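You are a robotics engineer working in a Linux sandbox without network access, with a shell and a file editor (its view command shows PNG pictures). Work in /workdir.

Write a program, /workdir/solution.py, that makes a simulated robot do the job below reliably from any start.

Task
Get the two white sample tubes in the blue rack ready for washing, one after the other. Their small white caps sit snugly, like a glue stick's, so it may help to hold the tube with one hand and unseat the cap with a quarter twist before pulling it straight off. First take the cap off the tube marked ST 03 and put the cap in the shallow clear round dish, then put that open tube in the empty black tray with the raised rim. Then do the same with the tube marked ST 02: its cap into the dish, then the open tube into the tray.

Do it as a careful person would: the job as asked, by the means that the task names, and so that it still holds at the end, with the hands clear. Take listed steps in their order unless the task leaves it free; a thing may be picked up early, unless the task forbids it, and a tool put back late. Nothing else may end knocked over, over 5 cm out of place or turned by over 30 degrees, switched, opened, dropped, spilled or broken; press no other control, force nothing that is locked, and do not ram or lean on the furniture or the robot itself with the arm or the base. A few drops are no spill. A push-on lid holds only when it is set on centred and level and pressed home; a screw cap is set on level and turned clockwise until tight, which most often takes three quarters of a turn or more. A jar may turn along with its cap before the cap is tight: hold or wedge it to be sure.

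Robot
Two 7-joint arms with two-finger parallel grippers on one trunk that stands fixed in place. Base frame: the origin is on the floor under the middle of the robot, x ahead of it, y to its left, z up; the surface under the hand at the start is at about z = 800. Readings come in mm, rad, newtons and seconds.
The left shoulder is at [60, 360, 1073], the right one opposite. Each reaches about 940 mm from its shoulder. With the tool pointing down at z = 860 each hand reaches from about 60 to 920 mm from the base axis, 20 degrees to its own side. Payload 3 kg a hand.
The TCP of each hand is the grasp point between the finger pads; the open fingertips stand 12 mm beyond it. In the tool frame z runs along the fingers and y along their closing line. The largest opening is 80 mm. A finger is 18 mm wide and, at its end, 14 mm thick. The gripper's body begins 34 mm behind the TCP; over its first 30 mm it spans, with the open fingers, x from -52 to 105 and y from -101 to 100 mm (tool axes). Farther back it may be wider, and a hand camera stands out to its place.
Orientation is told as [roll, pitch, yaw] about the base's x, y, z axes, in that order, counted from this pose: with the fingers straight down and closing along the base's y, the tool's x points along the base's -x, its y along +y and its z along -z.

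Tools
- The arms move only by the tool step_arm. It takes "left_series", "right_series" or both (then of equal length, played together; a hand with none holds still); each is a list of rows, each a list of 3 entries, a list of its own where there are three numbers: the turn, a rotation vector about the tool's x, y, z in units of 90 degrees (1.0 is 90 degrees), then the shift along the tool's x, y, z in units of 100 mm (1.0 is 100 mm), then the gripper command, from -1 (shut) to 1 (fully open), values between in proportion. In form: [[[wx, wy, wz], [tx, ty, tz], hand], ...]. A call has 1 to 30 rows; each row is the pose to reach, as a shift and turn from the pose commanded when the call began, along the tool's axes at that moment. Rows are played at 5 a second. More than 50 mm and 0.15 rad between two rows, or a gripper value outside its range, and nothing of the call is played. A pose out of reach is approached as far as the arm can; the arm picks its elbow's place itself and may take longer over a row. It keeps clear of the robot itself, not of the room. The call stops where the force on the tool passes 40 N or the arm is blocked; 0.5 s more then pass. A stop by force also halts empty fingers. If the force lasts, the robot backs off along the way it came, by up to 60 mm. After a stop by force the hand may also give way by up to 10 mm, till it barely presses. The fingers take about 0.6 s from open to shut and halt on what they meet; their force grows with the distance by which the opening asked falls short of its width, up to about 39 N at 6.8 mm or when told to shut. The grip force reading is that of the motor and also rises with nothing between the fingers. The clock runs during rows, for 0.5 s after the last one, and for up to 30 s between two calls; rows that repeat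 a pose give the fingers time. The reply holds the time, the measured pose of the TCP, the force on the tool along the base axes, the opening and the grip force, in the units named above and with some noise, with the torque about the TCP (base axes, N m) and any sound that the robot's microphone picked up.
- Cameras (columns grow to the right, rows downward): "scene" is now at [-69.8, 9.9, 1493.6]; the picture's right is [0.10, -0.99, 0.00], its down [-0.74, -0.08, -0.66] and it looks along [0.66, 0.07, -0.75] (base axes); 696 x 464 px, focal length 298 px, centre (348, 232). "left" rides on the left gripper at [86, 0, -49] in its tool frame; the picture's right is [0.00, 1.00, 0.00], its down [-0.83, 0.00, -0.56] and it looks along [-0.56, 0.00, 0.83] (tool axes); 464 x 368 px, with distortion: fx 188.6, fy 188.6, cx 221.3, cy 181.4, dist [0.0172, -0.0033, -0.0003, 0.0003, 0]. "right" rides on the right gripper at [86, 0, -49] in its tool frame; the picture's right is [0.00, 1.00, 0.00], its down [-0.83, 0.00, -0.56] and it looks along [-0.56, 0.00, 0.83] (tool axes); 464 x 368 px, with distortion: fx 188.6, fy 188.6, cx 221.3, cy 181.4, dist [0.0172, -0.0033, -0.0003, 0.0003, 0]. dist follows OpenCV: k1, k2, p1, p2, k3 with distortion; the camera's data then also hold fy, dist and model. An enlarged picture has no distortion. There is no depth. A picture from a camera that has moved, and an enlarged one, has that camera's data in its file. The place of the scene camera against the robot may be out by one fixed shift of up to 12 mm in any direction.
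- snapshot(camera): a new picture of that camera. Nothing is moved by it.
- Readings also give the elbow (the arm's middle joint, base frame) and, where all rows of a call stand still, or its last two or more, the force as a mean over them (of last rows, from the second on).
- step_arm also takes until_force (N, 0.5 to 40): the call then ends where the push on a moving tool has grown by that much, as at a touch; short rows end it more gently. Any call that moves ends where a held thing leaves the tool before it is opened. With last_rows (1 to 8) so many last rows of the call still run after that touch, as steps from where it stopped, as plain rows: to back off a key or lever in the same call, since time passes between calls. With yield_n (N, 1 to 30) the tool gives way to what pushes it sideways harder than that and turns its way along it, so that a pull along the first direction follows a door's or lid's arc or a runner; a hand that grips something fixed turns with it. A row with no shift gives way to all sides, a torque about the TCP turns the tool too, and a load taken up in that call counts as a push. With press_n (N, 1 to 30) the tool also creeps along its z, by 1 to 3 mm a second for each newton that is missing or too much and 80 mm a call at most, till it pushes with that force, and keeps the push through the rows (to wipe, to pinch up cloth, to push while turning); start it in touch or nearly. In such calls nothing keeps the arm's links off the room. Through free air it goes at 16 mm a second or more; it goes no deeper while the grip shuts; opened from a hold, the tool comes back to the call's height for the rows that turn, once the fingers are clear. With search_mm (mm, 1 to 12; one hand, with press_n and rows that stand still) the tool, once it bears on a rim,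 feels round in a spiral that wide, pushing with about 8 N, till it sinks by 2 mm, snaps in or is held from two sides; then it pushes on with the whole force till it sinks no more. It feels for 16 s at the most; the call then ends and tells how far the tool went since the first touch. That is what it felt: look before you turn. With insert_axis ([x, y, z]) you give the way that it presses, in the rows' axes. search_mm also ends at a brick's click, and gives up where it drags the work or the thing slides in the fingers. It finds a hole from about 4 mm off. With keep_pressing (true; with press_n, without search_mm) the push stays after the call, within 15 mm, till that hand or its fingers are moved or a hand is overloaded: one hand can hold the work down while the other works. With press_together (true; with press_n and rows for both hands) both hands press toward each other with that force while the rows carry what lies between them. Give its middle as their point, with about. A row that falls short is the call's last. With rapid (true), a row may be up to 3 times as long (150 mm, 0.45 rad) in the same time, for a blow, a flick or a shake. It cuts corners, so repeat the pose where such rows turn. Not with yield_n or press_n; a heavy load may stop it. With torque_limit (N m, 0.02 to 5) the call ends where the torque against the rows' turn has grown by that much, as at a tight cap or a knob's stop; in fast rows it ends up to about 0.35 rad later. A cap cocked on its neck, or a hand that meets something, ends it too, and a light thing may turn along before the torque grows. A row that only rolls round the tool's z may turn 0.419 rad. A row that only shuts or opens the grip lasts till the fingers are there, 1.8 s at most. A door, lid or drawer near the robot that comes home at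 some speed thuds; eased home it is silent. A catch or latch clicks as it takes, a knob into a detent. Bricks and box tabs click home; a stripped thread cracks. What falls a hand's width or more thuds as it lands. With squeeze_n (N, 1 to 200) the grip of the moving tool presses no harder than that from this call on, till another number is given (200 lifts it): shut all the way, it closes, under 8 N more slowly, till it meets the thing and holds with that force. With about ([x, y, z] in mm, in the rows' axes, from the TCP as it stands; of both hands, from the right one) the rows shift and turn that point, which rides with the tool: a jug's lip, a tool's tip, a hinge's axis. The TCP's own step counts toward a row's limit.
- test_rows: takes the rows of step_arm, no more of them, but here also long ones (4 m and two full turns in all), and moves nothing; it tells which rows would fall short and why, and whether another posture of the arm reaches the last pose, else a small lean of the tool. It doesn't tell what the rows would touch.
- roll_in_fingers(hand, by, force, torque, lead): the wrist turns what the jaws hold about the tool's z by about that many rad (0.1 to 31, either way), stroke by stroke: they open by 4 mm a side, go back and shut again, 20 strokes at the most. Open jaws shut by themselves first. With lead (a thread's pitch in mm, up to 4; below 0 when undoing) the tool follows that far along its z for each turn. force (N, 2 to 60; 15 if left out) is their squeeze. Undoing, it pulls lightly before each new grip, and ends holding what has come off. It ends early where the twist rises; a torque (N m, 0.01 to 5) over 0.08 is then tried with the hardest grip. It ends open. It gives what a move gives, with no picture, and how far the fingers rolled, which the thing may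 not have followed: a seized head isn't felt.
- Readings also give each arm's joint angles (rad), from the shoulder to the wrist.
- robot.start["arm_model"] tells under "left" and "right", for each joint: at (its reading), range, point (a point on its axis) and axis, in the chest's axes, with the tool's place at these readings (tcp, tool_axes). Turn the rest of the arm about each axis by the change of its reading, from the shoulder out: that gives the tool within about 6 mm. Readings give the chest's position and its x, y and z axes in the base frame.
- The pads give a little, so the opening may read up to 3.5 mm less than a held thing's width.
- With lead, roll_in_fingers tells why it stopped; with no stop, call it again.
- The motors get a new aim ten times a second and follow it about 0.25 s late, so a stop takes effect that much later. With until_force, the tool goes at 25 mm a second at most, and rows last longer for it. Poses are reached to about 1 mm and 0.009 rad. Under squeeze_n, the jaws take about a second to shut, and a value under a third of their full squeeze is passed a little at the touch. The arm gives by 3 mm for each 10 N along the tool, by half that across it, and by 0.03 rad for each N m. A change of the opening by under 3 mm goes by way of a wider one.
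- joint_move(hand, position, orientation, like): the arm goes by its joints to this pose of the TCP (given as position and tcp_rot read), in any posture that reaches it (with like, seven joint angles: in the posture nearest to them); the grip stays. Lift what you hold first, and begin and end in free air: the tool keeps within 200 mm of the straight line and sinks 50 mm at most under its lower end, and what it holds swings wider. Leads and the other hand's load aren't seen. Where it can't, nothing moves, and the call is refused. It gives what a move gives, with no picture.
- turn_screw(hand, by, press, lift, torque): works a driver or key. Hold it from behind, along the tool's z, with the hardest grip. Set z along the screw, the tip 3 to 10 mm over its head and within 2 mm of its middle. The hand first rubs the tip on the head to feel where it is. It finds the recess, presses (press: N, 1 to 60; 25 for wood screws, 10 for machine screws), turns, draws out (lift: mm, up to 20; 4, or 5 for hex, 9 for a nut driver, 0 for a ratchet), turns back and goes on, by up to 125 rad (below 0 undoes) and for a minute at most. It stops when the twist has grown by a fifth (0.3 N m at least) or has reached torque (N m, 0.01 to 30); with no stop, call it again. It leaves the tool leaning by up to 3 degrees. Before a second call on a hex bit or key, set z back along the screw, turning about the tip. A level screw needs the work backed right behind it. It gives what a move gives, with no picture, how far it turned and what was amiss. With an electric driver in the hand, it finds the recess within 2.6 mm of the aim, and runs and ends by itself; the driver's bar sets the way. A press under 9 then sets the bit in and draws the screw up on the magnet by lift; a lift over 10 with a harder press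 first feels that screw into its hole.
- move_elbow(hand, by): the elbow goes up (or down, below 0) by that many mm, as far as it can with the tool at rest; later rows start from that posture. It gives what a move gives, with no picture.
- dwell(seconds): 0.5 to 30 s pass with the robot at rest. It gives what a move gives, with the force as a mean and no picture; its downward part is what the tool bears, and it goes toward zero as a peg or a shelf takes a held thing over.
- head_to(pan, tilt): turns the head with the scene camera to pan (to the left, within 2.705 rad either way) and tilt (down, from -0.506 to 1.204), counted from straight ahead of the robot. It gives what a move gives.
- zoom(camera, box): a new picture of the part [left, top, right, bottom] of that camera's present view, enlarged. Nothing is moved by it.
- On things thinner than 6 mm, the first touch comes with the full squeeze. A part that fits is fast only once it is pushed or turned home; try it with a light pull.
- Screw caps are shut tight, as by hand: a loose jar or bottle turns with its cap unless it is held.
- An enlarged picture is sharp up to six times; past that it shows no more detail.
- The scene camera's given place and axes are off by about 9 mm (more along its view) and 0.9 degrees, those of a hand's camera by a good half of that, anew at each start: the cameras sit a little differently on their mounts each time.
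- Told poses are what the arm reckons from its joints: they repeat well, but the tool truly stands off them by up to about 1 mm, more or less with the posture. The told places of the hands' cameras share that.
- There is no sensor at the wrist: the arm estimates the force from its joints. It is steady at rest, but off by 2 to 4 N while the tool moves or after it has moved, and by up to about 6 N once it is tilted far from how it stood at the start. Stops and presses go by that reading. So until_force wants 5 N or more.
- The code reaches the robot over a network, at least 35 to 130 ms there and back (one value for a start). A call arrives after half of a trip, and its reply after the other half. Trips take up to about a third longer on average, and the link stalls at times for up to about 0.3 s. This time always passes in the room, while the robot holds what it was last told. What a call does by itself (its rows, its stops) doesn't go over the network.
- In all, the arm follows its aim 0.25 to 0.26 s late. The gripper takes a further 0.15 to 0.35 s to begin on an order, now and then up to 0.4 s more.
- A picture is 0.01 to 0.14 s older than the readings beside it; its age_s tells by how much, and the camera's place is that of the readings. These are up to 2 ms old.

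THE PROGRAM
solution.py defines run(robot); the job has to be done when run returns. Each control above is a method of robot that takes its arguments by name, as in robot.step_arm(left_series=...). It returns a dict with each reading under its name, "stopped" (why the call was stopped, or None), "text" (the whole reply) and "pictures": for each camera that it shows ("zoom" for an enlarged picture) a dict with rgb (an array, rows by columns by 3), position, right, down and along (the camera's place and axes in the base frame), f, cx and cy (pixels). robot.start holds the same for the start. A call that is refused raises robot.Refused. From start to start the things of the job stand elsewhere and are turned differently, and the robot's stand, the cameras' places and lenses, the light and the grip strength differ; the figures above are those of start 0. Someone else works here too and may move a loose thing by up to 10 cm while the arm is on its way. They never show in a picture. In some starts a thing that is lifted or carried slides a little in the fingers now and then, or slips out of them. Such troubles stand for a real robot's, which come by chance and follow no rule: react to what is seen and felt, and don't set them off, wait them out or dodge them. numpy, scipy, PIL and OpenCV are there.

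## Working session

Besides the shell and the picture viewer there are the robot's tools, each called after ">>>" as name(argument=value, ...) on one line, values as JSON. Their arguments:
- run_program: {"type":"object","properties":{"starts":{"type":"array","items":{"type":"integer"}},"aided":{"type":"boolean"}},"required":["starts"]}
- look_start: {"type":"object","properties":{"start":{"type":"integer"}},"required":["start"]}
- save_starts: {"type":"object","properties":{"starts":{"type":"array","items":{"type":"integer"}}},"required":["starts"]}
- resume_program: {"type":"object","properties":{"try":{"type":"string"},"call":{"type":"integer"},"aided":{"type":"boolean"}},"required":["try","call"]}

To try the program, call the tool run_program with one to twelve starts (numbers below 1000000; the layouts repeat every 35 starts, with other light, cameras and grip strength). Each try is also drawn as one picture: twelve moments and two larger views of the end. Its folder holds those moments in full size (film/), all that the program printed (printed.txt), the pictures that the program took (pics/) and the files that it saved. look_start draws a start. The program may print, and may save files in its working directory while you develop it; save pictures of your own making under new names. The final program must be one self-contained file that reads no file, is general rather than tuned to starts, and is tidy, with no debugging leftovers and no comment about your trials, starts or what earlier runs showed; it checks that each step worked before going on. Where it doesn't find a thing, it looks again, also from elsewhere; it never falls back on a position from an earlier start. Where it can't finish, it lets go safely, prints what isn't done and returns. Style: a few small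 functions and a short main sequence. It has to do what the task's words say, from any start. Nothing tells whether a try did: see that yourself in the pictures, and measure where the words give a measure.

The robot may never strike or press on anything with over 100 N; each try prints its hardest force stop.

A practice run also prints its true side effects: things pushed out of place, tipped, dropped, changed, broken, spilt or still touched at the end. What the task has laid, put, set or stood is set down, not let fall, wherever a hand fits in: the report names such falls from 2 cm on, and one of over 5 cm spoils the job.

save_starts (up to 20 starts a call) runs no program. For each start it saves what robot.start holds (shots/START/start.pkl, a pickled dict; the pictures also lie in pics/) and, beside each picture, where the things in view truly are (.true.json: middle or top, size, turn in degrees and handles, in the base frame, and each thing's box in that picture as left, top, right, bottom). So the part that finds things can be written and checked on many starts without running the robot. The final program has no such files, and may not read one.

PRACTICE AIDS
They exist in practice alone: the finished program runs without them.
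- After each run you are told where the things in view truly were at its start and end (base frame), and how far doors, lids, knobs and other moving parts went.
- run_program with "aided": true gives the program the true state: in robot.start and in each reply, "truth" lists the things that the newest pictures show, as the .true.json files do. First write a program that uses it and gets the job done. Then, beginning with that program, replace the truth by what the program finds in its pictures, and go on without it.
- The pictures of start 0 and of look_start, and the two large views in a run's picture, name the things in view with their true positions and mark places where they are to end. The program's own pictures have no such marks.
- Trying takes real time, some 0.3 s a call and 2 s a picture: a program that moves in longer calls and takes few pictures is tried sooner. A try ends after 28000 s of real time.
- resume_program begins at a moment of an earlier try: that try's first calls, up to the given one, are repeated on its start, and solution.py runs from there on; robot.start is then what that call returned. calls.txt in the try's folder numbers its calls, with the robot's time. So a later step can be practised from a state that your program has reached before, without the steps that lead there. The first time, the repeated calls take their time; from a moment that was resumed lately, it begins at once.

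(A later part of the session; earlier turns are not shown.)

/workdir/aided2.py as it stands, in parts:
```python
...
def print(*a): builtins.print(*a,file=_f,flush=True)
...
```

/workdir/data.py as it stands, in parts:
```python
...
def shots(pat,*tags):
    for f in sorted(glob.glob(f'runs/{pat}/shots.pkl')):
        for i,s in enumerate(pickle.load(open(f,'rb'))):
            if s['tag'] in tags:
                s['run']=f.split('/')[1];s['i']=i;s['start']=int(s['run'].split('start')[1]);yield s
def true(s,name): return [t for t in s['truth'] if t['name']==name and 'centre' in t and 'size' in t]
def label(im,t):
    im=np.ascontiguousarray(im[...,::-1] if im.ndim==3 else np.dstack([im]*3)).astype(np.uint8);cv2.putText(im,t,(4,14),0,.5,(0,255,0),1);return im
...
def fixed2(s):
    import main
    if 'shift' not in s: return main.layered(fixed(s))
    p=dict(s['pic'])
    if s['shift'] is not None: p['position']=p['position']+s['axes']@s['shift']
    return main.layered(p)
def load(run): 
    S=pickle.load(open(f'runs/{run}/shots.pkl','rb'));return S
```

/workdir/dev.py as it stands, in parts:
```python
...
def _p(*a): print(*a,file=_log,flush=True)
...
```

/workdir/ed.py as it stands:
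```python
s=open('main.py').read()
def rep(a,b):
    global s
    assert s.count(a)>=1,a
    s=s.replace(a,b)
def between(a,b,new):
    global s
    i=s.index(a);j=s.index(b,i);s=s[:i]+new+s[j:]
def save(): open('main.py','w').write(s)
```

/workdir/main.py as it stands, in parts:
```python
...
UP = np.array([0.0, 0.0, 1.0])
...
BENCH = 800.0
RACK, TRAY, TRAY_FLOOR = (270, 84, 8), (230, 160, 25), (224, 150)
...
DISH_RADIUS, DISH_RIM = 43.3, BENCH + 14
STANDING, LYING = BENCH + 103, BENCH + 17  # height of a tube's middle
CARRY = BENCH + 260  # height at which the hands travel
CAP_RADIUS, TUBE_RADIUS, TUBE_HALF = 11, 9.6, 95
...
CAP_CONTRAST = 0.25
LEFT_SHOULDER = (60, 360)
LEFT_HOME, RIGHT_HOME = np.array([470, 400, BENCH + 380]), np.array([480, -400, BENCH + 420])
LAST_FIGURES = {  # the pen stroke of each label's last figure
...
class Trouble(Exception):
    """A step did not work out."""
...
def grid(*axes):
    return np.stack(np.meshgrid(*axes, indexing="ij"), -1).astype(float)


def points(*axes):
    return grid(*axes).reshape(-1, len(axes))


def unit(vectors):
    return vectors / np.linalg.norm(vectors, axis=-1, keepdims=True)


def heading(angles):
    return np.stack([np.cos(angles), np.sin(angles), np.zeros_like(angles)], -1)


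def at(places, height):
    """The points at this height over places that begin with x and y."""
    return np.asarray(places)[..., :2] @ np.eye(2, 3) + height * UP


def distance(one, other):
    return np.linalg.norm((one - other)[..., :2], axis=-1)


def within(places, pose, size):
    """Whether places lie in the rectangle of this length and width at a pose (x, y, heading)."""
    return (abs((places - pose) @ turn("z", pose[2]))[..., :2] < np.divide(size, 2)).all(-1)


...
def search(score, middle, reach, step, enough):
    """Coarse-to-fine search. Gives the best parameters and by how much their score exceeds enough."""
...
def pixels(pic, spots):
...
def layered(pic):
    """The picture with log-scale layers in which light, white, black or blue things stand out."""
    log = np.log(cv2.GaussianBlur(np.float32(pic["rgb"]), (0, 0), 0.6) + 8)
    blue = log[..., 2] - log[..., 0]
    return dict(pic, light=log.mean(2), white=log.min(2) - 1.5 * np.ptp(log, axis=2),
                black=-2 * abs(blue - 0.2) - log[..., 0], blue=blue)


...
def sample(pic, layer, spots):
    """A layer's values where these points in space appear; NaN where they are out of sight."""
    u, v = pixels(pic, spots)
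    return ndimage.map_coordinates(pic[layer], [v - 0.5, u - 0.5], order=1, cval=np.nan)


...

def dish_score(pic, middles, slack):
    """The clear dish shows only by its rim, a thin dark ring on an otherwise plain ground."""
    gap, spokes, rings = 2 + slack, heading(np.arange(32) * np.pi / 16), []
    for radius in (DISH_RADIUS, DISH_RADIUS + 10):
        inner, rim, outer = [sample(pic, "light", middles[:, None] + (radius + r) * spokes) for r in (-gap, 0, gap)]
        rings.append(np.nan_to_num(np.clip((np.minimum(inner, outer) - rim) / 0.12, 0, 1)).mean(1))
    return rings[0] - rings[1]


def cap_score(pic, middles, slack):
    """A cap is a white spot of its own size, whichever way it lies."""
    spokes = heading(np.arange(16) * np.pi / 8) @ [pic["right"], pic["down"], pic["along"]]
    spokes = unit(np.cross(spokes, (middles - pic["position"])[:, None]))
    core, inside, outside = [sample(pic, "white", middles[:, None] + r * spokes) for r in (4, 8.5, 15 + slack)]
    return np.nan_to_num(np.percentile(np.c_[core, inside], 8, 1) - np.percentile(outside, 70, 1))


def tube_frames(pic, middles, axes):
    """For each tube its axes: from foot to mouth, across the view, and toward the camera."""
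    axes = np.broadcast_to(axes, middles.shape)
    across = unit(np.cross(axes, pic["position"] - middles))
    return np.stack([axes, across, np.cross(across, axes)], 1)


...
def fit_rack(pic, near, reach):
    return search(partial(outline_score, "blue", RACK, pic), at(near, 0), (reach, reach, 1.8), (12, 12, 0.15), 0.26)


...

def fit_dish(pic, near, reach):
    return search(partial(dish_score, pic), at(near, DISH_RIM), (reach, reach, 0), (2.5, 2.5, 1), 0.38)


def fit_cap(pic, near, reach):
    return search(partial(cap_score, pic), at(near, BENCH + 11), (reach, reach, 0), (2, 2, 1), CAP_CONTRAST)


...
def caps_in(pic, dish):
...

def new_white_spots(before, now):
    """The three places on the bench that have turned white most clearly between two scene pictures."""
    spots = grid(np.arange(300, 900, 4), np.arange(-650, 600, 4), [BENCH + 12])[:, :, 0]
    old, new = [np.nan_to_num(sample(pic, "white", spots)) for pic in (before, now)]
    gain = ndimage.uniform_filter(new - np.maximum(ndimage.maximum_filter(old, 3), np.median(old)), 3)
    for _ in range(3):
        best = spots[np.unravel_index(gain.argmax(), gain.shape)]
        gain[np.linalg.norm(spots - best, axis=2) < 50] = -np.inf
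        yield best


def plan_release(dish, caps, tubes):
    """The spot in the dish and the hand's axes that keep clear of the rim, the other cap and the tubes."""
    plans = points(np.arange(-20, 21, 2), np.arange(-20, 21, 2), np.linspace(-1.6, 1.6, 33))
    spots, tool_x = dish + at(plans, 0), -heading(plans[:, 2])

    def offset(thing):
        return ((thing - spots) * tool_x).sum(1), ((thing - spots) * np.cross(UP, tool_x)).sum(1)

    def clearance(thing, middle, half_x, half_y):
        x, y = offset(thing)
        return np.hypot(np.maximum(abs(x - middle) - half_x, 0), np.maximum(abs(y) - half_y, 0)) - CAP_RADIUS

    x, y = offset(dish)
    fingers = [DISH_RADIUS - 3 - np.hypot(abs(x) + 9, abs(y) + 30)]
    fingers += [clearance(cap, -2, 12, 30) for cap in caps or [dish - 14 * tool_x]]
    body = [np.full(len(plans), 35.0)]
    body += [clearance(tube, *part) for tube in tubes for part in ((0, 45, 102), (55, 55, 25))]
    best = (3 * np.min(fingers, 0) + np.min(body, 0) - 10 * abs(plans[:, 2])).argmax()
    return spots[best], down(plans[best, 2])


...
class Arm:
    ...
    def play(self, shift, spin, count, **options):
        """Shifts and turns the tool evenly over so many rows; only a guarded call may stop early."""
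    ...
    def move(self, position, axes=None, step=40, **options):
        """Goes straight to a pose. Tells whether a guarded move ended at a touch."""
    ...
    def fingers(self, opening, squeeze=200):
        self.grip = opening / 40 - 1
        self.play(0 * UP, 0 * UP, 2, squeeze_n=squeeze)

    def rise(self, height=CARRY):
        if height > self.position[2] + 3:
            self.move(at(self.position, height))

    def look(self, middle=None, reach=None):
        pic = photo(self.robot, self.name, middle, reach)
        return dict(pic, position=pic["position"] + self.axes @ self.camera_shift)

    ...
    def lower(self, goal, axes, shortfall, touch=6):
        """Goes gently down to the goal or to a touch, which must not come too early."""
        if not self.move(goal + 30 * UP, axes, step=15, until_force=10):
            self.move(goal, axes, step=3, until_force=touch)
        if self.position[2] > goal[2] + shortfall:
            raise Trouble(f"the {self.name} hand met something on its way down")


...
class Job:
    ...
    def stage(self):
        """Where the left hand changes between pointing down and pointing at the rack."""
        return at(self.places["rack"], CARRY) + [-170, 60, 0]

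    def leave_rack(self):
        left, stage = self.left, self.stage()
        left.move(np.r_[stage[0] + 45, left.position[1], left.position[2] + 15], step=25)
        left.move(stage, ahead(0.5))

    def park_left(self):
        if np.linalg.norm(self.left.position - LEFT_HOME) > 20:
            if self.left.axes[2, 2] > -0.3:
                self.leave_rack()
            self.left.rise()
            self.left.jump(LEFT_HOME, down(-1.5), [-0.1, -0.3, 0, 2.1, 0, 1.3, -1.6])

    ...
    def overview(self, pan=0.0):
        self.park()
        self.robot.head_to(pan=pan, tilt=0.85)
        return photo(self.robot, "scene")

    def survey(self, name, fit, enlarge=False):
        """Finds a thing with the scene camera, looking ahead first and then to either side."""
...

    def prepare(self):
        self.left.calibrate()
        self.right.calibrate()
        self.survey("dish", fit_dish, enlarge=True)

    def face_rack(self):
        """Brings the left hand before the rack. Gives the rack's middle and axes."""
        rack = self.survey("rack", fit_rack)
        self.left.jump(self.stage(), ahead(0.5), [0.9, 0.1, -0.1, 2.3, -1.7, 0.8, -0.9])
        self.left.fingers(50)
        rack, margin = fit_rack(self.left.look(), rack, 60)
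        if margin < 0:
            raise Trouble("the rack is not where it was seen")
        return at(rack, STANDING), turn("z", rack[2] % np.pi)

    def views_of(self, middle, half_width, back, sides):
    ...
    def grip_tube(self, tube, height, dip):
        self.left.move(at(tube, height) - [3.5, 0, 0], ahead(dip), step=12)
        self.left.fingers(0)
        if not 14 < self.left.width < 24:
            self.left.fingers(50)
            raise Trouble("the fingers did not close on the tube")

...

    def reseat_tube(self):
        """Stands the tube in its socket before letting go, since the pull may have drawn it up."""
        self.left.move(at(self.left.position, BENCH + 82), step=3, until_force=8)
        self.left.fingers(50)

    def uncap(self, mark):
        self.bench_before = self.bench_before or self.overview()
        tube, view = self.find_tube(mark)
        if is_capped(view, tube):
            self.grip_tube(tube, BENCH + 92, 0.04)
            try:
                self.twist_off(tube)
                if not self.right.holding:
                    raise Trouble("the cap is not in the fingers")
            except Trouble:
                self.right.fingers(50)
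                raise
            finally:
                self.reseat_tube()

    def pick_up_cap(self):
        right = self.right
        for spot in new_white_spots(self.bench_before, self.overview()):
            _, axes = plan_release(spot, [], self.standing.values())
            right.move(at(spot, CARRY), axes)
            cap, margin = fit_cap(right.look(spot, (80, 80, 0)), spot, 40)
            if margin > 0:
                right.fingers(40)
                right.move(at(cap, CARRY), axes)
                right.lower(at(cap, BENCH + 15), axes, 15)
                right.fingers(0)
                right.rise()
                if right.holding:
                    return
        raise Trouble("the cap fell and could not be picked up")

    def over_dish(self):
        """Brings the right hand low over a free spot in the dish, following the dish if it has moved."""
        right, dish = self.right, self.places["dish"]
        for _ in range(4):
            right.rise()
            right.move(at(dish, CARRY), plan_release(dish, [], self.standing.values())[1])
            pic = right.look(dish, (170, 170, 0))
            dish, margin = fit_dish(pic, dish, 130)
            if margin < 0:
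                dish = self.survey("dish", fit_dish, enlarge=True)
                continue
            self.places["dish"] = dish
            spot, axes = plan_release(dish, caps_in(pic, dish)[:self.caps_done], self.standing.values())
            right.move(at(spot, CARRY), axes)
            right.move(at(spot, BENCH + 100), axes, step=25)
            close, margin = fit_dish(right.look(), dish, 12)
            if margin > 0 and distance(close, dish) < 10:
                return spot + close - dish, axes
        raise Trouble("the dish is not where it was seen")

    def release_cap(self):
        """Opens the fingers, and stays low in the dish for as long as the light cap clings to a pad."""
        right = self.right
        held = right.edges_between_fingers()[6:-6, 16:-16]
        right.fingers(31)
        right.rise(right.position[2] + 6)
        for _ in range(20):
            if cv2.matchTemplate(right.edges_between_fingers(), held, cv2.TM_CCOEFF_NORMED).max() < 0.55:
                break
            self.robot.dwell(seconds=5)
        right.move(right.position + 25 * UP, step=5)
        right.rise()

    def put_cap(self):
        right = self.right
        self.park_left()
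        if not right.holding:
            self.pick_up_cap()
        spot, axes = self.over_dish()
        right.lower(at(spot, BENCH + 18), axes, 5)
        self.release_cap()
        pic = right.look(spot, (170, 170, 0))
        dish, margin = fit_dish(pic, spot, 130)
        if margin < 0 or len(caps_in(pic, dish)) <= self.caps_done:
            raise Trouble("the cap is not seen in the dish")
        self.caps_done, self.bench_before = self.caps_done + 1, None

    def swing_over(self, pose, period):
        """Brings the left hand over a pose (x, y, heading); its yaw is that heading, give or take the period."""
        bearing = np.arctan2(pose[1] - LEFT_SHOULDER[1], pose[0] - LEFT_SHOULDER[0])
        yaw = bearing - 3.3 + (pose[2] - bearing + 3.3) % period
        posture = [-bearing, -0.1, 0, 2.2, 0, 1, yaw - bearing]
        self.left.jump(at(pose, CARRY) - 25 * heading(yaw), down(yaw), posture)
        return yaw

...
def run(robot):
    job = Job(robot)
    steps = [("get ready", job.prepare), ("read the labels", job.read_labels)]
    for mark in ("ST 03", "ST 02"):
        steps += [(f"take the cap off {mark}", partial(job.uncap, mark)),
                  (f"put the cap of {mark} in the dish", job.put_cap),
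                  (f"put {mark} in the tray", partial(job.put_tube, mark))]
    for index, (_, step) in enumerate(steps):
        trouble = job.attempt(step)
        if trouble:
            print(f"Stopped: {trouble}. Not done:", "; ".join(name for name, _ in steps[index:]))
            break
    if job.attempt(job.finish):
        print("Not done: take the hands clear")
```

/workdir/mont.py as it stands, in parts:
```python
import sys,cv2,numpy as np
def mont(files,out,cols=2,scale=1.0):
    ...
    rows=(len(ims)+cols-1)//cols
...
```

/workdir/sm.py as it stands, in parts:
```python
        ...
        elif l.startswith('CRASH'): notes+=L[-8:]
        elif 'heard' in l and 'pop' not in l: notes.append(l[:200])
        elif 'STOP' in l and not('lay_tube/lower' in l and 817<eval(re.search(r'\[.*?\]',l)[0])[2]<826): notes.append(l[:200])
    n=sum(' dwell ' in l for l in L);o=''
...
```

```bash
cd /workdir && python - <<'E'
from ed import *
between('    def reseat_tube','    def uncap','''    def release_tube(self):
        """Lets go with the tube back down in its socket. Rising before backing away keeps it from following a pad."""
        left = self.left
        left.move(at(left.position, HOLD), step=3, until_force=8)
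        left.fingers(50)
        left.move(left.position + 20 * UP, step=4)

''')
rep("self.reseat_tube()","self.release_tube()")
rep("self.grip_tube(tube, BENCH + 92, 0.04)","self.grip_tube(tube, HOLD, 0.04)")
rep("CARRY = BENCH + 260","HOLD = BENCH + 92  # height at which a tube is held while its cap is taken off\nCARRY = BENCH + 260")
rep("left.move(np.r_[stage[0] + 45, left.position[1], left.position[2] + 15], step=25)","left.move(np.r_[stage[0] + 45, left.position[1:]], step=25)")
save()
E
cat > t26.py <<'E'
from data import *
from main import *
import collections
from multiprocessing import Pool
def sc2(pic, middles, slack):
    gap, spokes, rings = 2 + slack, heading(np.arange(32) * np.pi / 16), []
    for radius in (DISH_RADIUS, DISH_RADIUS + 10):
        inner, rim, outer = [sample(pic, "light", middles[:, None] + (radius + r) * spokes) for r in (-gap, 0, gap)]
        rings.append(np.nan_to_num(np.clip((np.minimum(inner, outer) - rim) / 0.12, 0, 1)).mean(1))
    return rings[0] - rings[1]
def job(f):
    S=pickle.load(open(f,'rb'));S=[s for s in S if s.get('path',[])[-2:]==['prepare','survey']][:8]
    if len(S)<8: return
    c=[np.array(t['centre']) for s in S for t in true(s,'petri dish')][0];out=[]
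    for v in(0,1):
        T=F=-1;e=0
        for s,tile in zip(S,points((440,720),(-420,-140,140,420),[BENCH])):
            p=fixed2(s)
            if v: p['light']=cv2.erode(p['light'],np.ones((2,2)))
            b,q=fit_dish(p,tile,140)
            if distance(b,c)<45:
                if q+.38>T: T=q+.38;e=(b-c)[:2].round()
            else: F=max(F,q+.38)
        out+=[round(T,2),round(F,2)]
    return f[5:16],out,e
if __name__=='__main__':
    fs={f.split('start')[1]:f for f in sorted(glob.glob('runs/02[2-8]*/shots.pkl')+glob.glob('runs/03[03]*/shots.pkl'))}
    for i,r in enumerate(filter(None,Pool(6).map(job,fs.values()))): print(r[0][-2:],*r[1],r[2],end='\n' if i%3==2 else ' | ')
E
python t26.py
```

```text
36 0.84 0.34 0.87 0.29 [-5. 14.] | 37 0.5 0.25 0.51 0.32 [-2. -3.] | 38 0.95 0.3 0.95 0.31 [-13.  -3.]
39 0.75 0.28 0.78 0.33 [-13.   8.] | 41 0.87 0.24 0.9 0.29 [-0. -6.] | 42 0.98 0.27 0.99 0.26 [0. 3.]
43 0.9 0.29 0.94 0.25 [17. -6.] | 44 0.86 0.25 0.88 0.27 [-13.   3.] | 45 0.88 0.27 0.91 0.32 [ 0. 10.]
46 0.91 0.25 0.95 0.27 [-7.  4.] | 47 0.49 0.26 0.48 0.35 [9. 3.] | 48 0.96 0.26 0.99 0.29 [ 4. -1.]
49 0.55 0.32 0.58 0.25 [16. -2.] | 50 0.96 0.23 0.99 0.31 [ 6. -9.] | 51 0.48 0.21 0.49 0.3 [-15.  29.]
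52 0.56 0.32 0.6 0.34 [-9. -7.] | 53 0.61 0.28 0.58 0.28 [ 12. -19.] | 54 0.64 0.3 0.66 0.4 [ 29. -19.]
55 0.43 0.32 0.46 0.29 [-3. 12.] | 56 0.8 0.26 0.84 0.35 [4. 7.] | 57 0.84 0.33 0.88 0.3 [ 4. 10.]
58 0.62 0.26 0.66 0.24 [  2. -13.] | 59 0.94 0.28 0.98 0.29 [0. 7.] | 70 0.93 0.3 0.99 0.29 [  1. -11.]
71 0.42 0.32 0.74 0.31 [ 15. -15.] | 72 0.88 0.18 0.93 0.36 [-6.  3.] | 73 0.83 0.36 0.89 0.28 [  2. -11.]
74 0.91 0.21 0.97 0.29 [-4. 17.] | 75 0.94 0.29 0.97 0.3 [  3. -21.] | 76 0.96 0.28 0.98 0.36 [-1. -5.]
77 0.92 0.24 0.98 0.26 [ 5. -7.] | 78 0.73 0.29 0.8 0.25 [-0.  7.] | 79 0.55 0.28 0.53 0.23 [-19.   6.]
80 0.59 0.25 0.63 0.3 [11. -8.] | 81 0.82 0.29 0.9 0.29 [-5. 12.] | 82 -1 0.34 -1 0.38 0
83 0.48 0.3 0.49 0.24 [-2.  9.] | 84 0.74 0.33 0.76 0.36 [-1. -4.] | 85 0.24 0.26 0.59 0.29 [ 15. -14.]
86 0.84 0.31 0.9 0.26 [ 5. -3.] | 87 0.91 0.29 0.95 0.24 [12.  9.] | 88 0.52 0.43 0.57 0.31 [ 16. -21.]
```

```bash
cd /workdir && cat > t27.py <<'E'
from data import *
from main import *
fs={f.split('start')[1]:f for f in sorted(glob.glob('runs/02[2-8]*/shots.pkl')+glob.glob('runs/03[03]*/shots.pkl'))}
D=[];H=[];ims=[]
for f in fs.values():
    A=pickle.load(open(f,'rb'));S=[s for s in A if s.get('path',[])[-2:]==['prepare','survey']][:8]
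    if len(S)<8: continue
    c=[np.array(t['centre']) for s in S for t in true(s,'petri dish')][0];tiles=points((440,720),(-420,-140,140,420),[BENCH])
    D.append((f[14:16],c,S));k=distance(tiles,c).argmin()
    for s in A:
        if s['tag'] in('over_dish','put_cap') and true(s,'petri dish'): s['run']=f[14:16];H.append(s)
    if f[14:16] in '37 47 49 51 52 53 55 71 79 80 82 83 85 88 42 50'.split():
        p=S[k]['pic'];u,v=pixels(p,c);im=cv2.getRectSubPix(p['rgb'],(230,200),(float(u),float(v)));ims.append(label(im,f[14:16]))
pickle.dump((D,H),open('dish.pkl','wb'));mont(ims,'v/a.png',8,.9);print(len(D),len(H))
E
python t27.py
```

```text
42 224
```

View /workdir/v/a.png

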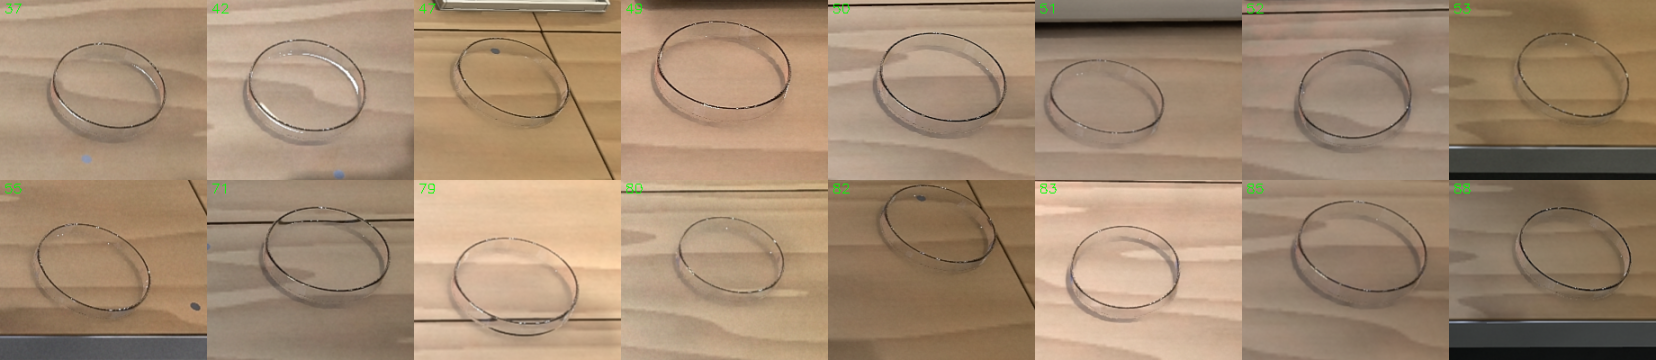

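```bash
cd /workdir && cat > t28.py <<'E'
from data import *
from main import *
import time
from multiprocessing import Pool
D,H=pickle.load(open('dish.pkl','rb'))
def mk(t0,t1,n,g,c):
  def sc(pic, middles, slack):
    spokes, rings = heading(np.arange(32) * np.pi / 16), []
    t=t0+t1*slack
    for radius in (DISH_RADIUS, DISH_RADIUS + 10):
        inner, *rim, outer = [sample(pic, "light", middles[:, None] + (radius + r) * spokes) for r in (-t-g, *np.linspace(-t,t,n), t+g)]
        rings.append(np.nan_to_num(np.clip((np.minimum(inner, outer) - np.min(rim,0)) / c, 0, 1)).mean(1))
    return rings[0] - rings[1]
  return lambda pic,near,reach: search(partial(sc, pic), at(near, DISH_RIM), (reach, reach, 0), (2.5, 2.5, 1), 0)
def job(a):
    cfg,k=a;f=mk(*cfg);r,c,S=D[k];T=F=-1
    for s,tile in zip(S,points((440,720),(-420,-140,140,420),[BENCH])):
        b,q=f(fixed2(s),tile,140)
        if distance(b,c)<60: T=max(T,q)
        else: F=max(F,q)
    return T,F
def job2(a):
    cfg,k=a;f=mk(*cfg);s=H[k];c=np.array(true(s,'petri dish')[0]['centre']);p=fixed2(s)
    b,q=f(p,c+[31.3,-20.7,0],130);F=max(f(p,c+d,50)[1] for d in([90,0,0],[-90,0,0],[0,90,0],[0,-90,0]))
    return q,F,distance(b,c),s['pos'][2]
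if __name__=='__main__':
  P=Pool(8)
  for cfg in((.8,.25,3,2,.12),(1.2,.15,3,2,.12),(1.2,.3,5,2,.15),(.5,.4,3,2,.15)):
    t=time.time();R=np.array(P.map(job,[(cfg,k) for k in range(len(D))]));print(cfg,np.sort(R[:,0])[:6].round(2),np.sort(R[:,1])[-5:].round(2),round(time.time()-t))
    R=np.array(P.map(job2,[(cfg,k) for k in range(len(H))]));print('    hand',np.sort(R[:,0])[:6].round(2),np.sort(R[:,1])[-5:].round(2),np.percentile(R[R[:,3]<950,2],[50,90,100]).round(1),np.percentile(R[R[:,3]>950,2],[50,90,100]).round(1))
E
nproc; timeout 570 python t28.py
```

```text
2
(0.8, 0.25, 3, 2, 0.12) [0.41 0.64 0.67 0.75 0.77 0.8 ] [0.43 0.44 0.44 0.45 0.47] 51
    hand [0.57 0.59 0.59 0.59 0.6  0.62] [0.34 0.35 0.35 0.35 0.37] [1.  2.1 3.3] [1.8 3.9 5.6]
(1.2, 0.15, 3, 2, 0.12) [0.44 0.8  0.81 0.83 0.83 0.85] [0.49 0.49 0.5  0.52 0.53] 53
    hand [0.6  0.61 0.61 0.62 0.62 0.63] [0.37 0.39 0.41 0.42 0.44] [1.3 2.5 3.3] [2.  3.9 5.7]
(1.2, 0.3, 5, 2, 0.15) [0.45 0.8  0.82 0.83 0.83 0.87] [0.47 0.48 0.5  0.51 0.56] 66
    hand [0.54 0.57 0.57 0.57 0.58 0.58] [0.36 0.39 0.41 0.41 0.42] [1.3 2.5 3.6] [2.  3.9 5.4]
(0.5, 0.4, 3, 2, 0.15) [0.39 0.46 0.57 0.58 0.65 0.69] [0.4  0.41 0.41 0.41 0.43] 46
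    hand [0.46 0.48 0.49 0.5  0.51 0.51] [0.28 0.28 0.29 0.32 0.34] [1.  1.8 2.6] [1.8 4.  5.1]
```

```bash
cd /workdir && cat > t29.py <<'E'
from data import *
from main import *
import time
from multiprocessing import Pool
D,H=pickle.load(open('dish.pkl','rb'))
def mk(t,dr):
  def sc(pic, circles, slack):
    spokes, rings = heading(np.arange(32) * np.pi / 16), []
    for radii in (circles[:,2,None,None], circles[:,2,None,None] + 10):
        inner, *rim, outer = [sample(pic, "light", at(circles,DISH_RIM)[:, None] + (radii + r) * spokes) for r in (-t-2,-t,0,t,t+2)]
        rings.append(np.nan_to_num(np.clip((np.minimum(inner, outer) - np.min(rim,0)) / .14, 0, 1)).mean(1))
    return rings[0] - rings[1]
  return lambda pic,near,reach: search(partial(sc, pic), at(near, DISH_RADIUS), (reach, reach, dr), (2.5, 2.5, 2), 0)
def job(a):
    cfg,k=a;f=mk(*cfg);r,c,S=D[k];T=F=-1;bb=c*0
    for s,tile in zip(S,points((440,720),(-420,-140,140,420),[BENCH])):
        b,q=f(fixed2(s),tile,140)
        if distance(b,c)<70:
            if q>T: T=q;bb=b-at(c,0)
        else: F=max(F,q)
    return T,F,*bb,int(r)
if __name__=='__main__':
    t=time.time();R=np.array(Pool(2).map(job,[((1.2,2),k) for k in range(len(D))]));np.set_printoptions(suppress=True)
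    print(R[R[:,0].argsort()[:5]].round(2),R[abs(R[:,4]-43.3).argsort()[-4:]].round(2),np.sort(R[:,1])[-5:].round(2),round(time.time()-t))
E
timeout 570 python t29.py
```

```text
[[  0.84   0.5   47.06 -23.78  45.3   82.  ]
 [  0.85   0.42 -11.19   4.38  42.8   44.  ]
 [  0.85   0.45   9.09   1.38  44.05  47.  ]
 [  0.9    0.52   2.34 -11.84  43.92  73.  ]
 [  0.91   0.51  -4.31  14.16  42.8   36.  ]] [[  0.94   0.46  -2.88   9.56  41.68  55.  ]
 [  0.91   0.5  -15.25   5.78  41.55  79.  ]
 [  0.95   0.45  -0.5   -3.06  41.42  37.  ]
 [  0.84   0.5   47.06 -23.78  45.3   82.  ]] [0.5  0.51 0.51 0.52 0.52] 130
```

```bash
cd /workdir && python - <<'E'
from ed import *
between('def dish_score','def cap_score','''def dish_score(pic, circles, _):
    """The clear dish shows only by its rim, a thin dark circle (x, y, radius) on an otherwise plain ground."""
    middles, spokes, rings = at(circles, DISH_RIM)[:, None], heading(np.arange(32) * np.pi / 16), []
    for radii in (circles[:, 2, None, None], circles[:, 2, None, None] + 10):
        inner, *rim, outer = [sample(pic, "light", middles + (radii + r) * spokes) for r in (-3.2, -1.2, 0, 1.2, 3.2)]
        rings.append(np.nan_to_num(np.clip((np.minimum(inner, outer) - np.min(rim, 0)) / 0.13, 0, 1)).mean(1))
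    return rings[0] - rings[1]


''')
between('def fit_dish','def fit_cap','''def fit_dish(pic, near, reach, radius_error=0, enough=0.48):
    circle, margin = search(partial(dish_score, pic), at(near, DISH_RADIUS), (reach, reach, radius_error),
                            (2.5, 2.5, 2), enough)
    return at(circle, DISH_RIM), margin


''')
between('    def prepare','    def face_rack','''    def find_dish(self):
        self.survey("dish", partial(fit_dish, radius_error=2, enough=0.62), enlarge=True)

''')
rep('''                dish = self.survey("dish", fit_dish, enlarge=True)
                continue
''','''                self.find_dish()
                continue
''')
rep('''        right, dish = self.right, self.places["dish"]
        for _ in range(4):
''','''        right = self.right
        for _ in range(4):
            dish = self.places["dish"]
''')
rep('''[("get ready", job.prepare), ("read the labels", job.read_labels)]''','''[("check the left camera", job.left.calibrate), ("check the right camera", job.right.calibrate),
             ("find the dish", job.find_dish), ("read the labels", job.read_labels)]''')
rep("fit_rack(self.left.look(), rack, 60)","fit_rack(self.left.look(), rack, 144)")
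save()
E
cat > t30.py <<'E'
from data import *
from main import *
exec(open('t20.py').read().split('def v0')[0].split('\n',4)[4])
R=[];K=[];Q=[]
for s in shots('0[23]*','calibrate','face_rack'):
    if 'path' not in s: continue
    if s['tag']=='calibrate':
        if s['i']<2: R.append(search(partial(pad_score,layered(s['pic']),A(s)),np.zeros(3),(14,14,14),(2,2,2),.5)[1])
    elif s['cam']=='left' and true(s,'blue tube rack'):
        c=np.array(true(s,'blue tube rack')[0]['centre']);b,q=fit_rack(fixed2(s),c+np.r_[np.random.uniform(-80,80,2),0],144);K.append((distance(b,c),q))
K=np.array(K);print(np.sort(R)[:10].round(2),len(K),np.sort(K[:,0])[-6:].round(),np.sort(K[:,1])[:6].round(2))
ims=[]
for r in (79,82,83,84,86,87,88):
    S=load(f'033_start{r}');B=[s for s in S if s['path'][-2:]==['uncap','overview']][0];N=[s for s in S if s['path'][-2:]==['pick_up_cap','overview']][0]
    print(r,[(t['centre'],t['tilt']) for t in true(N,'tube cap') if t['centre'][2]<900],[b[:2].tolist() for b in new_white_spots(fixed2(B),fixed2(N))])
    ims.append(label(cv2.resize(N['pic']['rgb'][130:330,300:600],(464,368)),str(r)))
    ims+=[label(s['pic']['rgb'],str(r)) for s in S if s['tag']=='pick_up_cap'][:1 if r in(79,88,83) else 2]
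mont(ims,'v/a.png',5,.75)
E
python t30.py
```

```text
[0.25 0.25 0.26 0.26 0.27 0.27 0.28 0.28 0.29 0.29] 156 [6. 6. 6. 7. 7. 7.] [0.14 0.15 0.15 0.17 0.17 0.17]
79 [([619.0, -339.0, 815.0], 90)] [[616.0, -338.0], [556.0, -126.0], [556.0, -62.0]]
82 [([621.0, -432.0, 809.0], 180)] [[344.0, -542.0], [300.0, -518.0], [308.0, -578.0]]
83 [] [[692.0, 26.0], [752.0, -34.0], [616.0, -98.0]]
84 [] [[772.0, -202.0], [668.0, -130.0], [576.0, -14.0]]
86 [] [[808.0, -94.0], [760.0, -238.0], [716.0, -190.0]]
87 [] [[492.0, 26.0], [508.0, -290.0], [832.0, 242.0]]
88 [] [[328.0, -562.0], [304.0, -518.0], [720.0, -334.0]]
```

View /workdir/v/a.png

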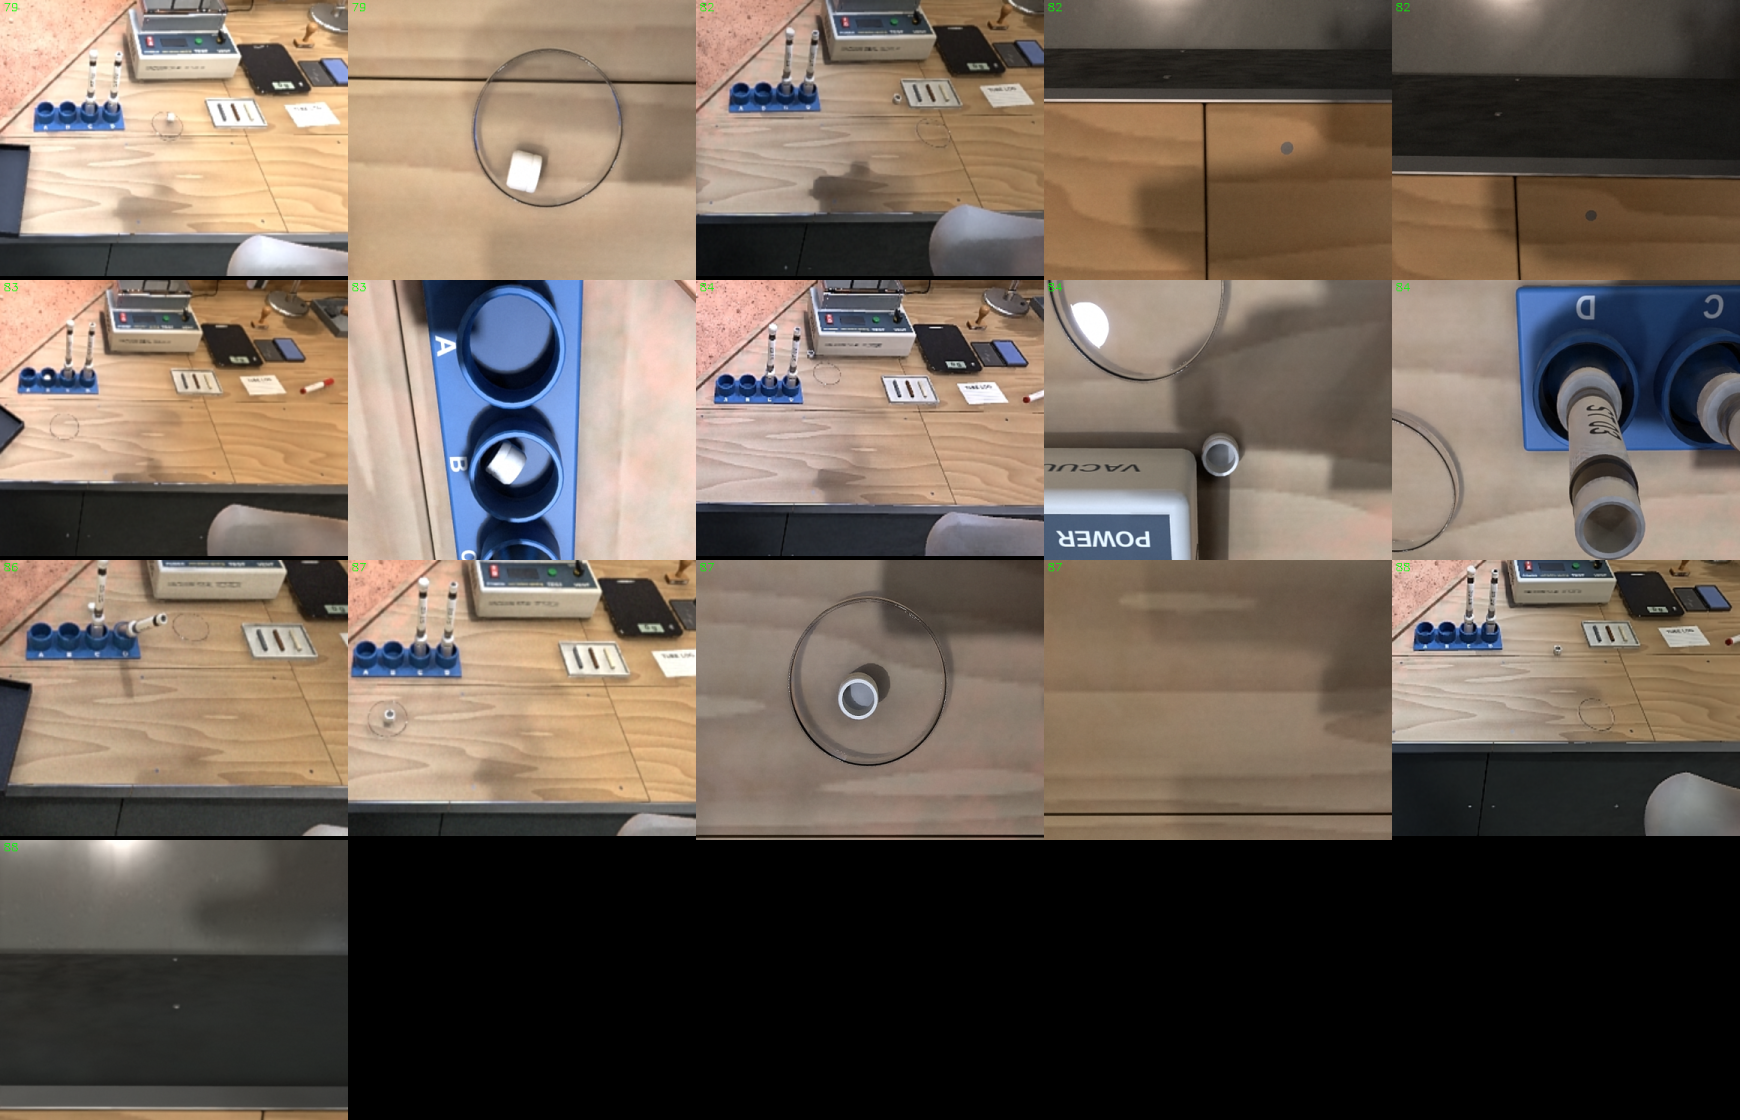

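```bash
cd /workdir && python - <<'E'
from ed import *
between('def cap_score','def tube_frames','''def cap_score(pic, middles, slack):
    """A cap is a white spot of its own size, or a white ring if it lies open side up."""
    level = heading(np.arange(16) * np.pi / 8)
    facing = unit(np.cross(level @ [pic["right"], pic["down"], pic["along"]], (middles - pic["position"])[:, None]))
    core, inside, outside = [sample(pic, "white", middles[:, None] + r * facing) for r in (4, 8.5, 15 + slack)]
    ring = np.maximum(*[sample(pic, "white", middles[:, None] + r * level + 7 * UP) for r in (8.7, 10)])
    white = np.maximum(np.percentile(np.c_[core, inside], 8, 1), np.percentile(ring, 8, 1))
    return np.nan_to_num(white - np.percentile(outside, 70, 1))


''')
between('def new_white_spots','def plan_release','''def new_white_spots(before, now, shoulder):
    """The four places in an arm's reach that have turned white most clearly between two scene pictures."""
    spots = grid(np.arange(300, 900, 4), np.arange(-650, 600, 4), [BENCH + 12])[:, :, 0]
    old, new = [np.nan_to_num(sample(pic, "white", spots)) for pic in (before, now)]
    gain = new - np.maximum(ndimage.maximum_filter(old, 5), np.median(old))
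    gain = ndimage.uniform_filter(np.maximum(gain, 0), 5) * (distance(spots, shoulder) < REACH)
    for _ in range(4):
        best = spots[np.unravel_index(gain.argmax(), gain.shape)]
        gain[distance(spots, best) < 70] = 0
        yield best


''')
rep("LEFT_SHOULDER = (60, 360)\n","LEFT_SHOULDER, RIGHT_SHOULDER, REACH = np.array([60, 360, 0]), np.array([60, -360, 0]), 780\n")
between('    def pick_up_cap','    def over_dish','''    def pick_up_cap(self):
        right = self.right
        for spot in new_white_spots(self.bench_before, self.overview(), RIGHT_SHOULDER):
            _, axes = plan_release(spot, [], self.standing.values())
            right.move(at(spot, CARRY), axes)
            cap, margin = fit_cap(right.look(spot, (110, 110, 0)), spot, 66)
            if margin > 0 and not within(cap, self.places["rack"], RACK[:2]):
                right.fingers(44)
                right.move(at(cap, CARRY), axes)
                right.lower(at(cap, BENCH + 80), axes, 5)
                cap, _ = fit_cap(right.look(), cap, 24)
                right.lower(at(cap, BENCH + 15), axes, 5)
                right.fingers(0)
                right.rise()
                if right.holding:
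                    return
        raise Trouble("the cap fell and could not be picked up")

    def look_into_dish(self):
        """Finds the dish from above, following it if it has moved. Gives its place and the caps in it."""
        right = self.right
        for _ in range(3):
            dish = self.places["dish"]
            right.rise()
            right.move(at(dish, CARRY), plan_release(dish, [], self.standing.values())[1])
            pic = right.look(dish, (170, 170, 0))
            dish, margin = fit_dish(pic, dish, 130)
            if margin > 0:
                self.places["dish"] = dish
                return dish, caps_in(pic, dish)
            self.find_dish()
        raise Trouble("the dish is not where it was seen")

''')
between('    def over_dish','    def release_cap','''    def lower_cap(self):
        """Brings the held cap down on a free spot in the dish."""
        right = self.right
        dish, caps = self.look_into_dish()
        spot, axes = plan_release(dish, caps[:self.caps_done], self.standing.values())
        right.move(at(spot, CARRY), axes)
        right.move(at(spot, BENCH + 100), axes, step=25)
        close, margin = fit_dish(right.look(), dish, 12)
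        if margin < 0 or distance(close, dish) > 10:
            raise Trouble("the dish has moved")
        right.lower(at(spot + close - dish, BENCH + 18), axes, 7)

''')
between('    def put_cap','    def swing_over','''    def cap_arrived(self):
        return len(self.look_into_dish()[1]) > self.caps_done

    def put_cap(self):
        self.park_left()
        if not self.right.holding and not self.cap_arrived():
            self.pick_up_cap()
        if self.right.holding:
            self.lower_cap()
            self.release_cap()
        if not self.cap_arrived():
            raise Trouble("the cap is not seen in the dish")
        self.caps_done, self.bench_before = self.caps_done + 1, None

''')
rep("new_white_spots(self.bench_before, self.overview()):","new_white_spots(self.bench_before, self.overview(), LEFT_SHOULDER):")
rep('''            raise Trouble("the rack is not where it was seen")
''','''            raise Trouble("the rack is not where it was seen")
        self.places["rack"] = rack
''')
save()
E
cat > t31.py <<'E'
from data import *
from main import *
for r in (79,82,83,84,86,87,88):
    S=load(f'033_start{r}');B=[s for s in S if s['path'][-2:]==['uncap','overview']][0];N=[s for s in S if s['path'][-2:]==['pick_up_cap','overview']][0]
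    P=[s for s in S if s['tag']=='pick_up_cap'][:3]
    print(r,{(tuple(t['centre']),t['tilt']) for s in [N]+P for t in true(s,'tube cap') if t['centre'][2]<900},[b[:2].tolist() for b in new_white_spots(fixed2(B),fixed2(N),RIGHT_SHOULDER)])
    print('     ',[(b[:2].round().tolist(),round(float(q),2)) for b,q in [fit_cap(fixed2(s),s['pos'],66) for s in P]])
for r in ('024_start49','027_start53','030_start79'):
    S=load(r);B=[s for s in S if s['path'][-2:] in(['take_tube','overview'],['put_tube','overview'])][0]
    for N in [s for s in S if s['path'][-2:]==['pick_up_tube','overview']][:2]: print(r,[t['centre'] for t in true(N,'sample tube') if t['tilt']>50],[b[:2].tolist() for b in new_white_spots(fixed2(B),fixed2(N),LEFT_SHOULDER)])
D,H=pickle.load(open('dish.pkl','rb'));import collections;C=collections.Counter();M=[]
for s in H:
    c=np.array(true(s,'petri dish')[0]['centre']);p=fixed2(s);b,q=fit_dish(p,c,12);M.append(q)
    if s['pos'][2]>950:
        T=[t for t in true(s,'tube cap') if distance(np.array(t['centre']),c)<40 and t['centre'][2]<830];K=caps_in(p,b);C[len(T),len(K)]+=1
        if len(T)!=len(K): print(s['run'],s['tag'],len(T),[(k-c)[:2].round().tolist() for k in K],cap_score(p,np.array(K),0).round(2) if K else '')
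print(C,np.sort(M)[:8].round(2))
E
python t31.py
```

```text
79 {((619.0, -339.0, 815.0), 90)} [[612.0, -338.0], [552.0, -126.0], [552.0, -54.0], [360.0, 34.0]]
      [([621.0, -337.0], 0.81)]
82 {((621.0, -432.0, 809.0), 180)} [[344.0, -530.0], [300.0, -462.0], [300.0, -586.0], [676.0, -458.0]]
      [([324.0, -497.0], -0.1), ([292.0, -466.0], -0.2), ([298.0, -626.0], -0.23)]
83 {((679.0, 19.0, 819.0), 90)} [[692.0, 26.0], [612.0, -118.0], [612.0, -46.0], [756.0, -38.0]]
      [([682.0, 13.0], 2.1), ([682.0, 13.0], 2.11), ([682.0, 13.0], 2.03)]
84 {((780.0, -196.0, 809.0), 180)} [[776.0, -202.0], [572.0, -54.0], [588.0, 18.0], [572.0, -126.0]]
      [([780.0, -197.0], 0.54), ([698.0, -103.0], 0.4), ([779.0, -197.0], 0.56)]
86 set() [[756.0, -234.0], [796.0, -102.0], [708.0, -182.0], [648.0, -38.0]]
      []
87 {((477.0, 21.0, 812.0), 180)} [[496.0, 30.0], [604.0, -46.0], [508.0, -294.0], [608.0, -150.0]]
      [([481.0, 18.0], 0.54), ([479.0, -330.0], -0.17), ([482.0, 18.0], 0.53)]
88 {((679.0, -314.0, 809.0), 180)} [[324.0, -562.0], [300.0, -494.0], [708.0, -338.0], [688.0, 86.0]]
      [([389.0, -605.0], 0.08), ([274.0, -483.0], -0.25), ([677.0, -314.0], 0.97)]
024_start49 [[591.0, 248.0, 825.0]] [[632.0, 266.0], [716.0, 298.0], [548.0, 230.0], [516.0, -82.0]]
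024_start49 [[591.0, 248.0, 825.0]] [[632.0, 266.0], [716.0, 298.0], [548.0, 230.0], [516.0, -82.0]]
027_start53 [[648.0, 166.0, 822.0]] [[720.0, 182.0], [660.0, 138.0], [588.0, 102.0], [780.0, 222.0]]
030_start79 [[494.0, 30.0, 814.0]] [[532.0, 34.0], [456.0, 18.0], [384.0, 6.0], [524.0, -150.0]]
030_start79 [[449.0, 312.0, 824.0]] [[464.0, 350.0], [436.0, 278.0], [404.0, 214.0], [552.0, -2.0]]
41 put_cap 1 [[-7.0, -2.0], [24.0, 4.0]] [0.92 0.4 ]
75 put_cap 1 [[-6.0, -12.0], [18.0, 15.0]] [0.63 0.41]
Counter({(1, 1): 71, (0, 0): 40, (2, 2): 33, (1, 2): 2}) [0.1  0.11 0.12 0.12 0.12 0.12 0.14 0.15]
```

```bash
cd /workdir && cp main.py main_v6.py && cat > fault.py <<'E'

_rng=np.random.default_rng()
_od=Job.lower_cap;_cnt={}
def _od2(s):
    n=s.caps_done
    if n not in _cnt and n==1:
        _cnt[n]=1;r=s.right;f=_rng.uniform(.6,1)
        r.move(r.position+f*(at(s.places['dish'],CARRY)-r.position));_p('TROUBLE injected drop',r.position)
        r.fingers(30);r.play(20*UP,0*UP,1);r.fingers(0)
        if not r.holding: raise Trouble('left the tool')
    return _od(s)
Job.lower_cap=_od2
E
sed -i "s/elif 'STOP' in l and not(/elif 'STOP' in l and 'release_tube' not in l and not(/; s/notes.append(l\[:200\])/notes.append(re.sub(r'q\\\\[.*?\\\\]|stopped in row','',l)[:170])/g" sm.py
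cat main.py dev.py fault.py > solution.py
```

```text
(no output)
```

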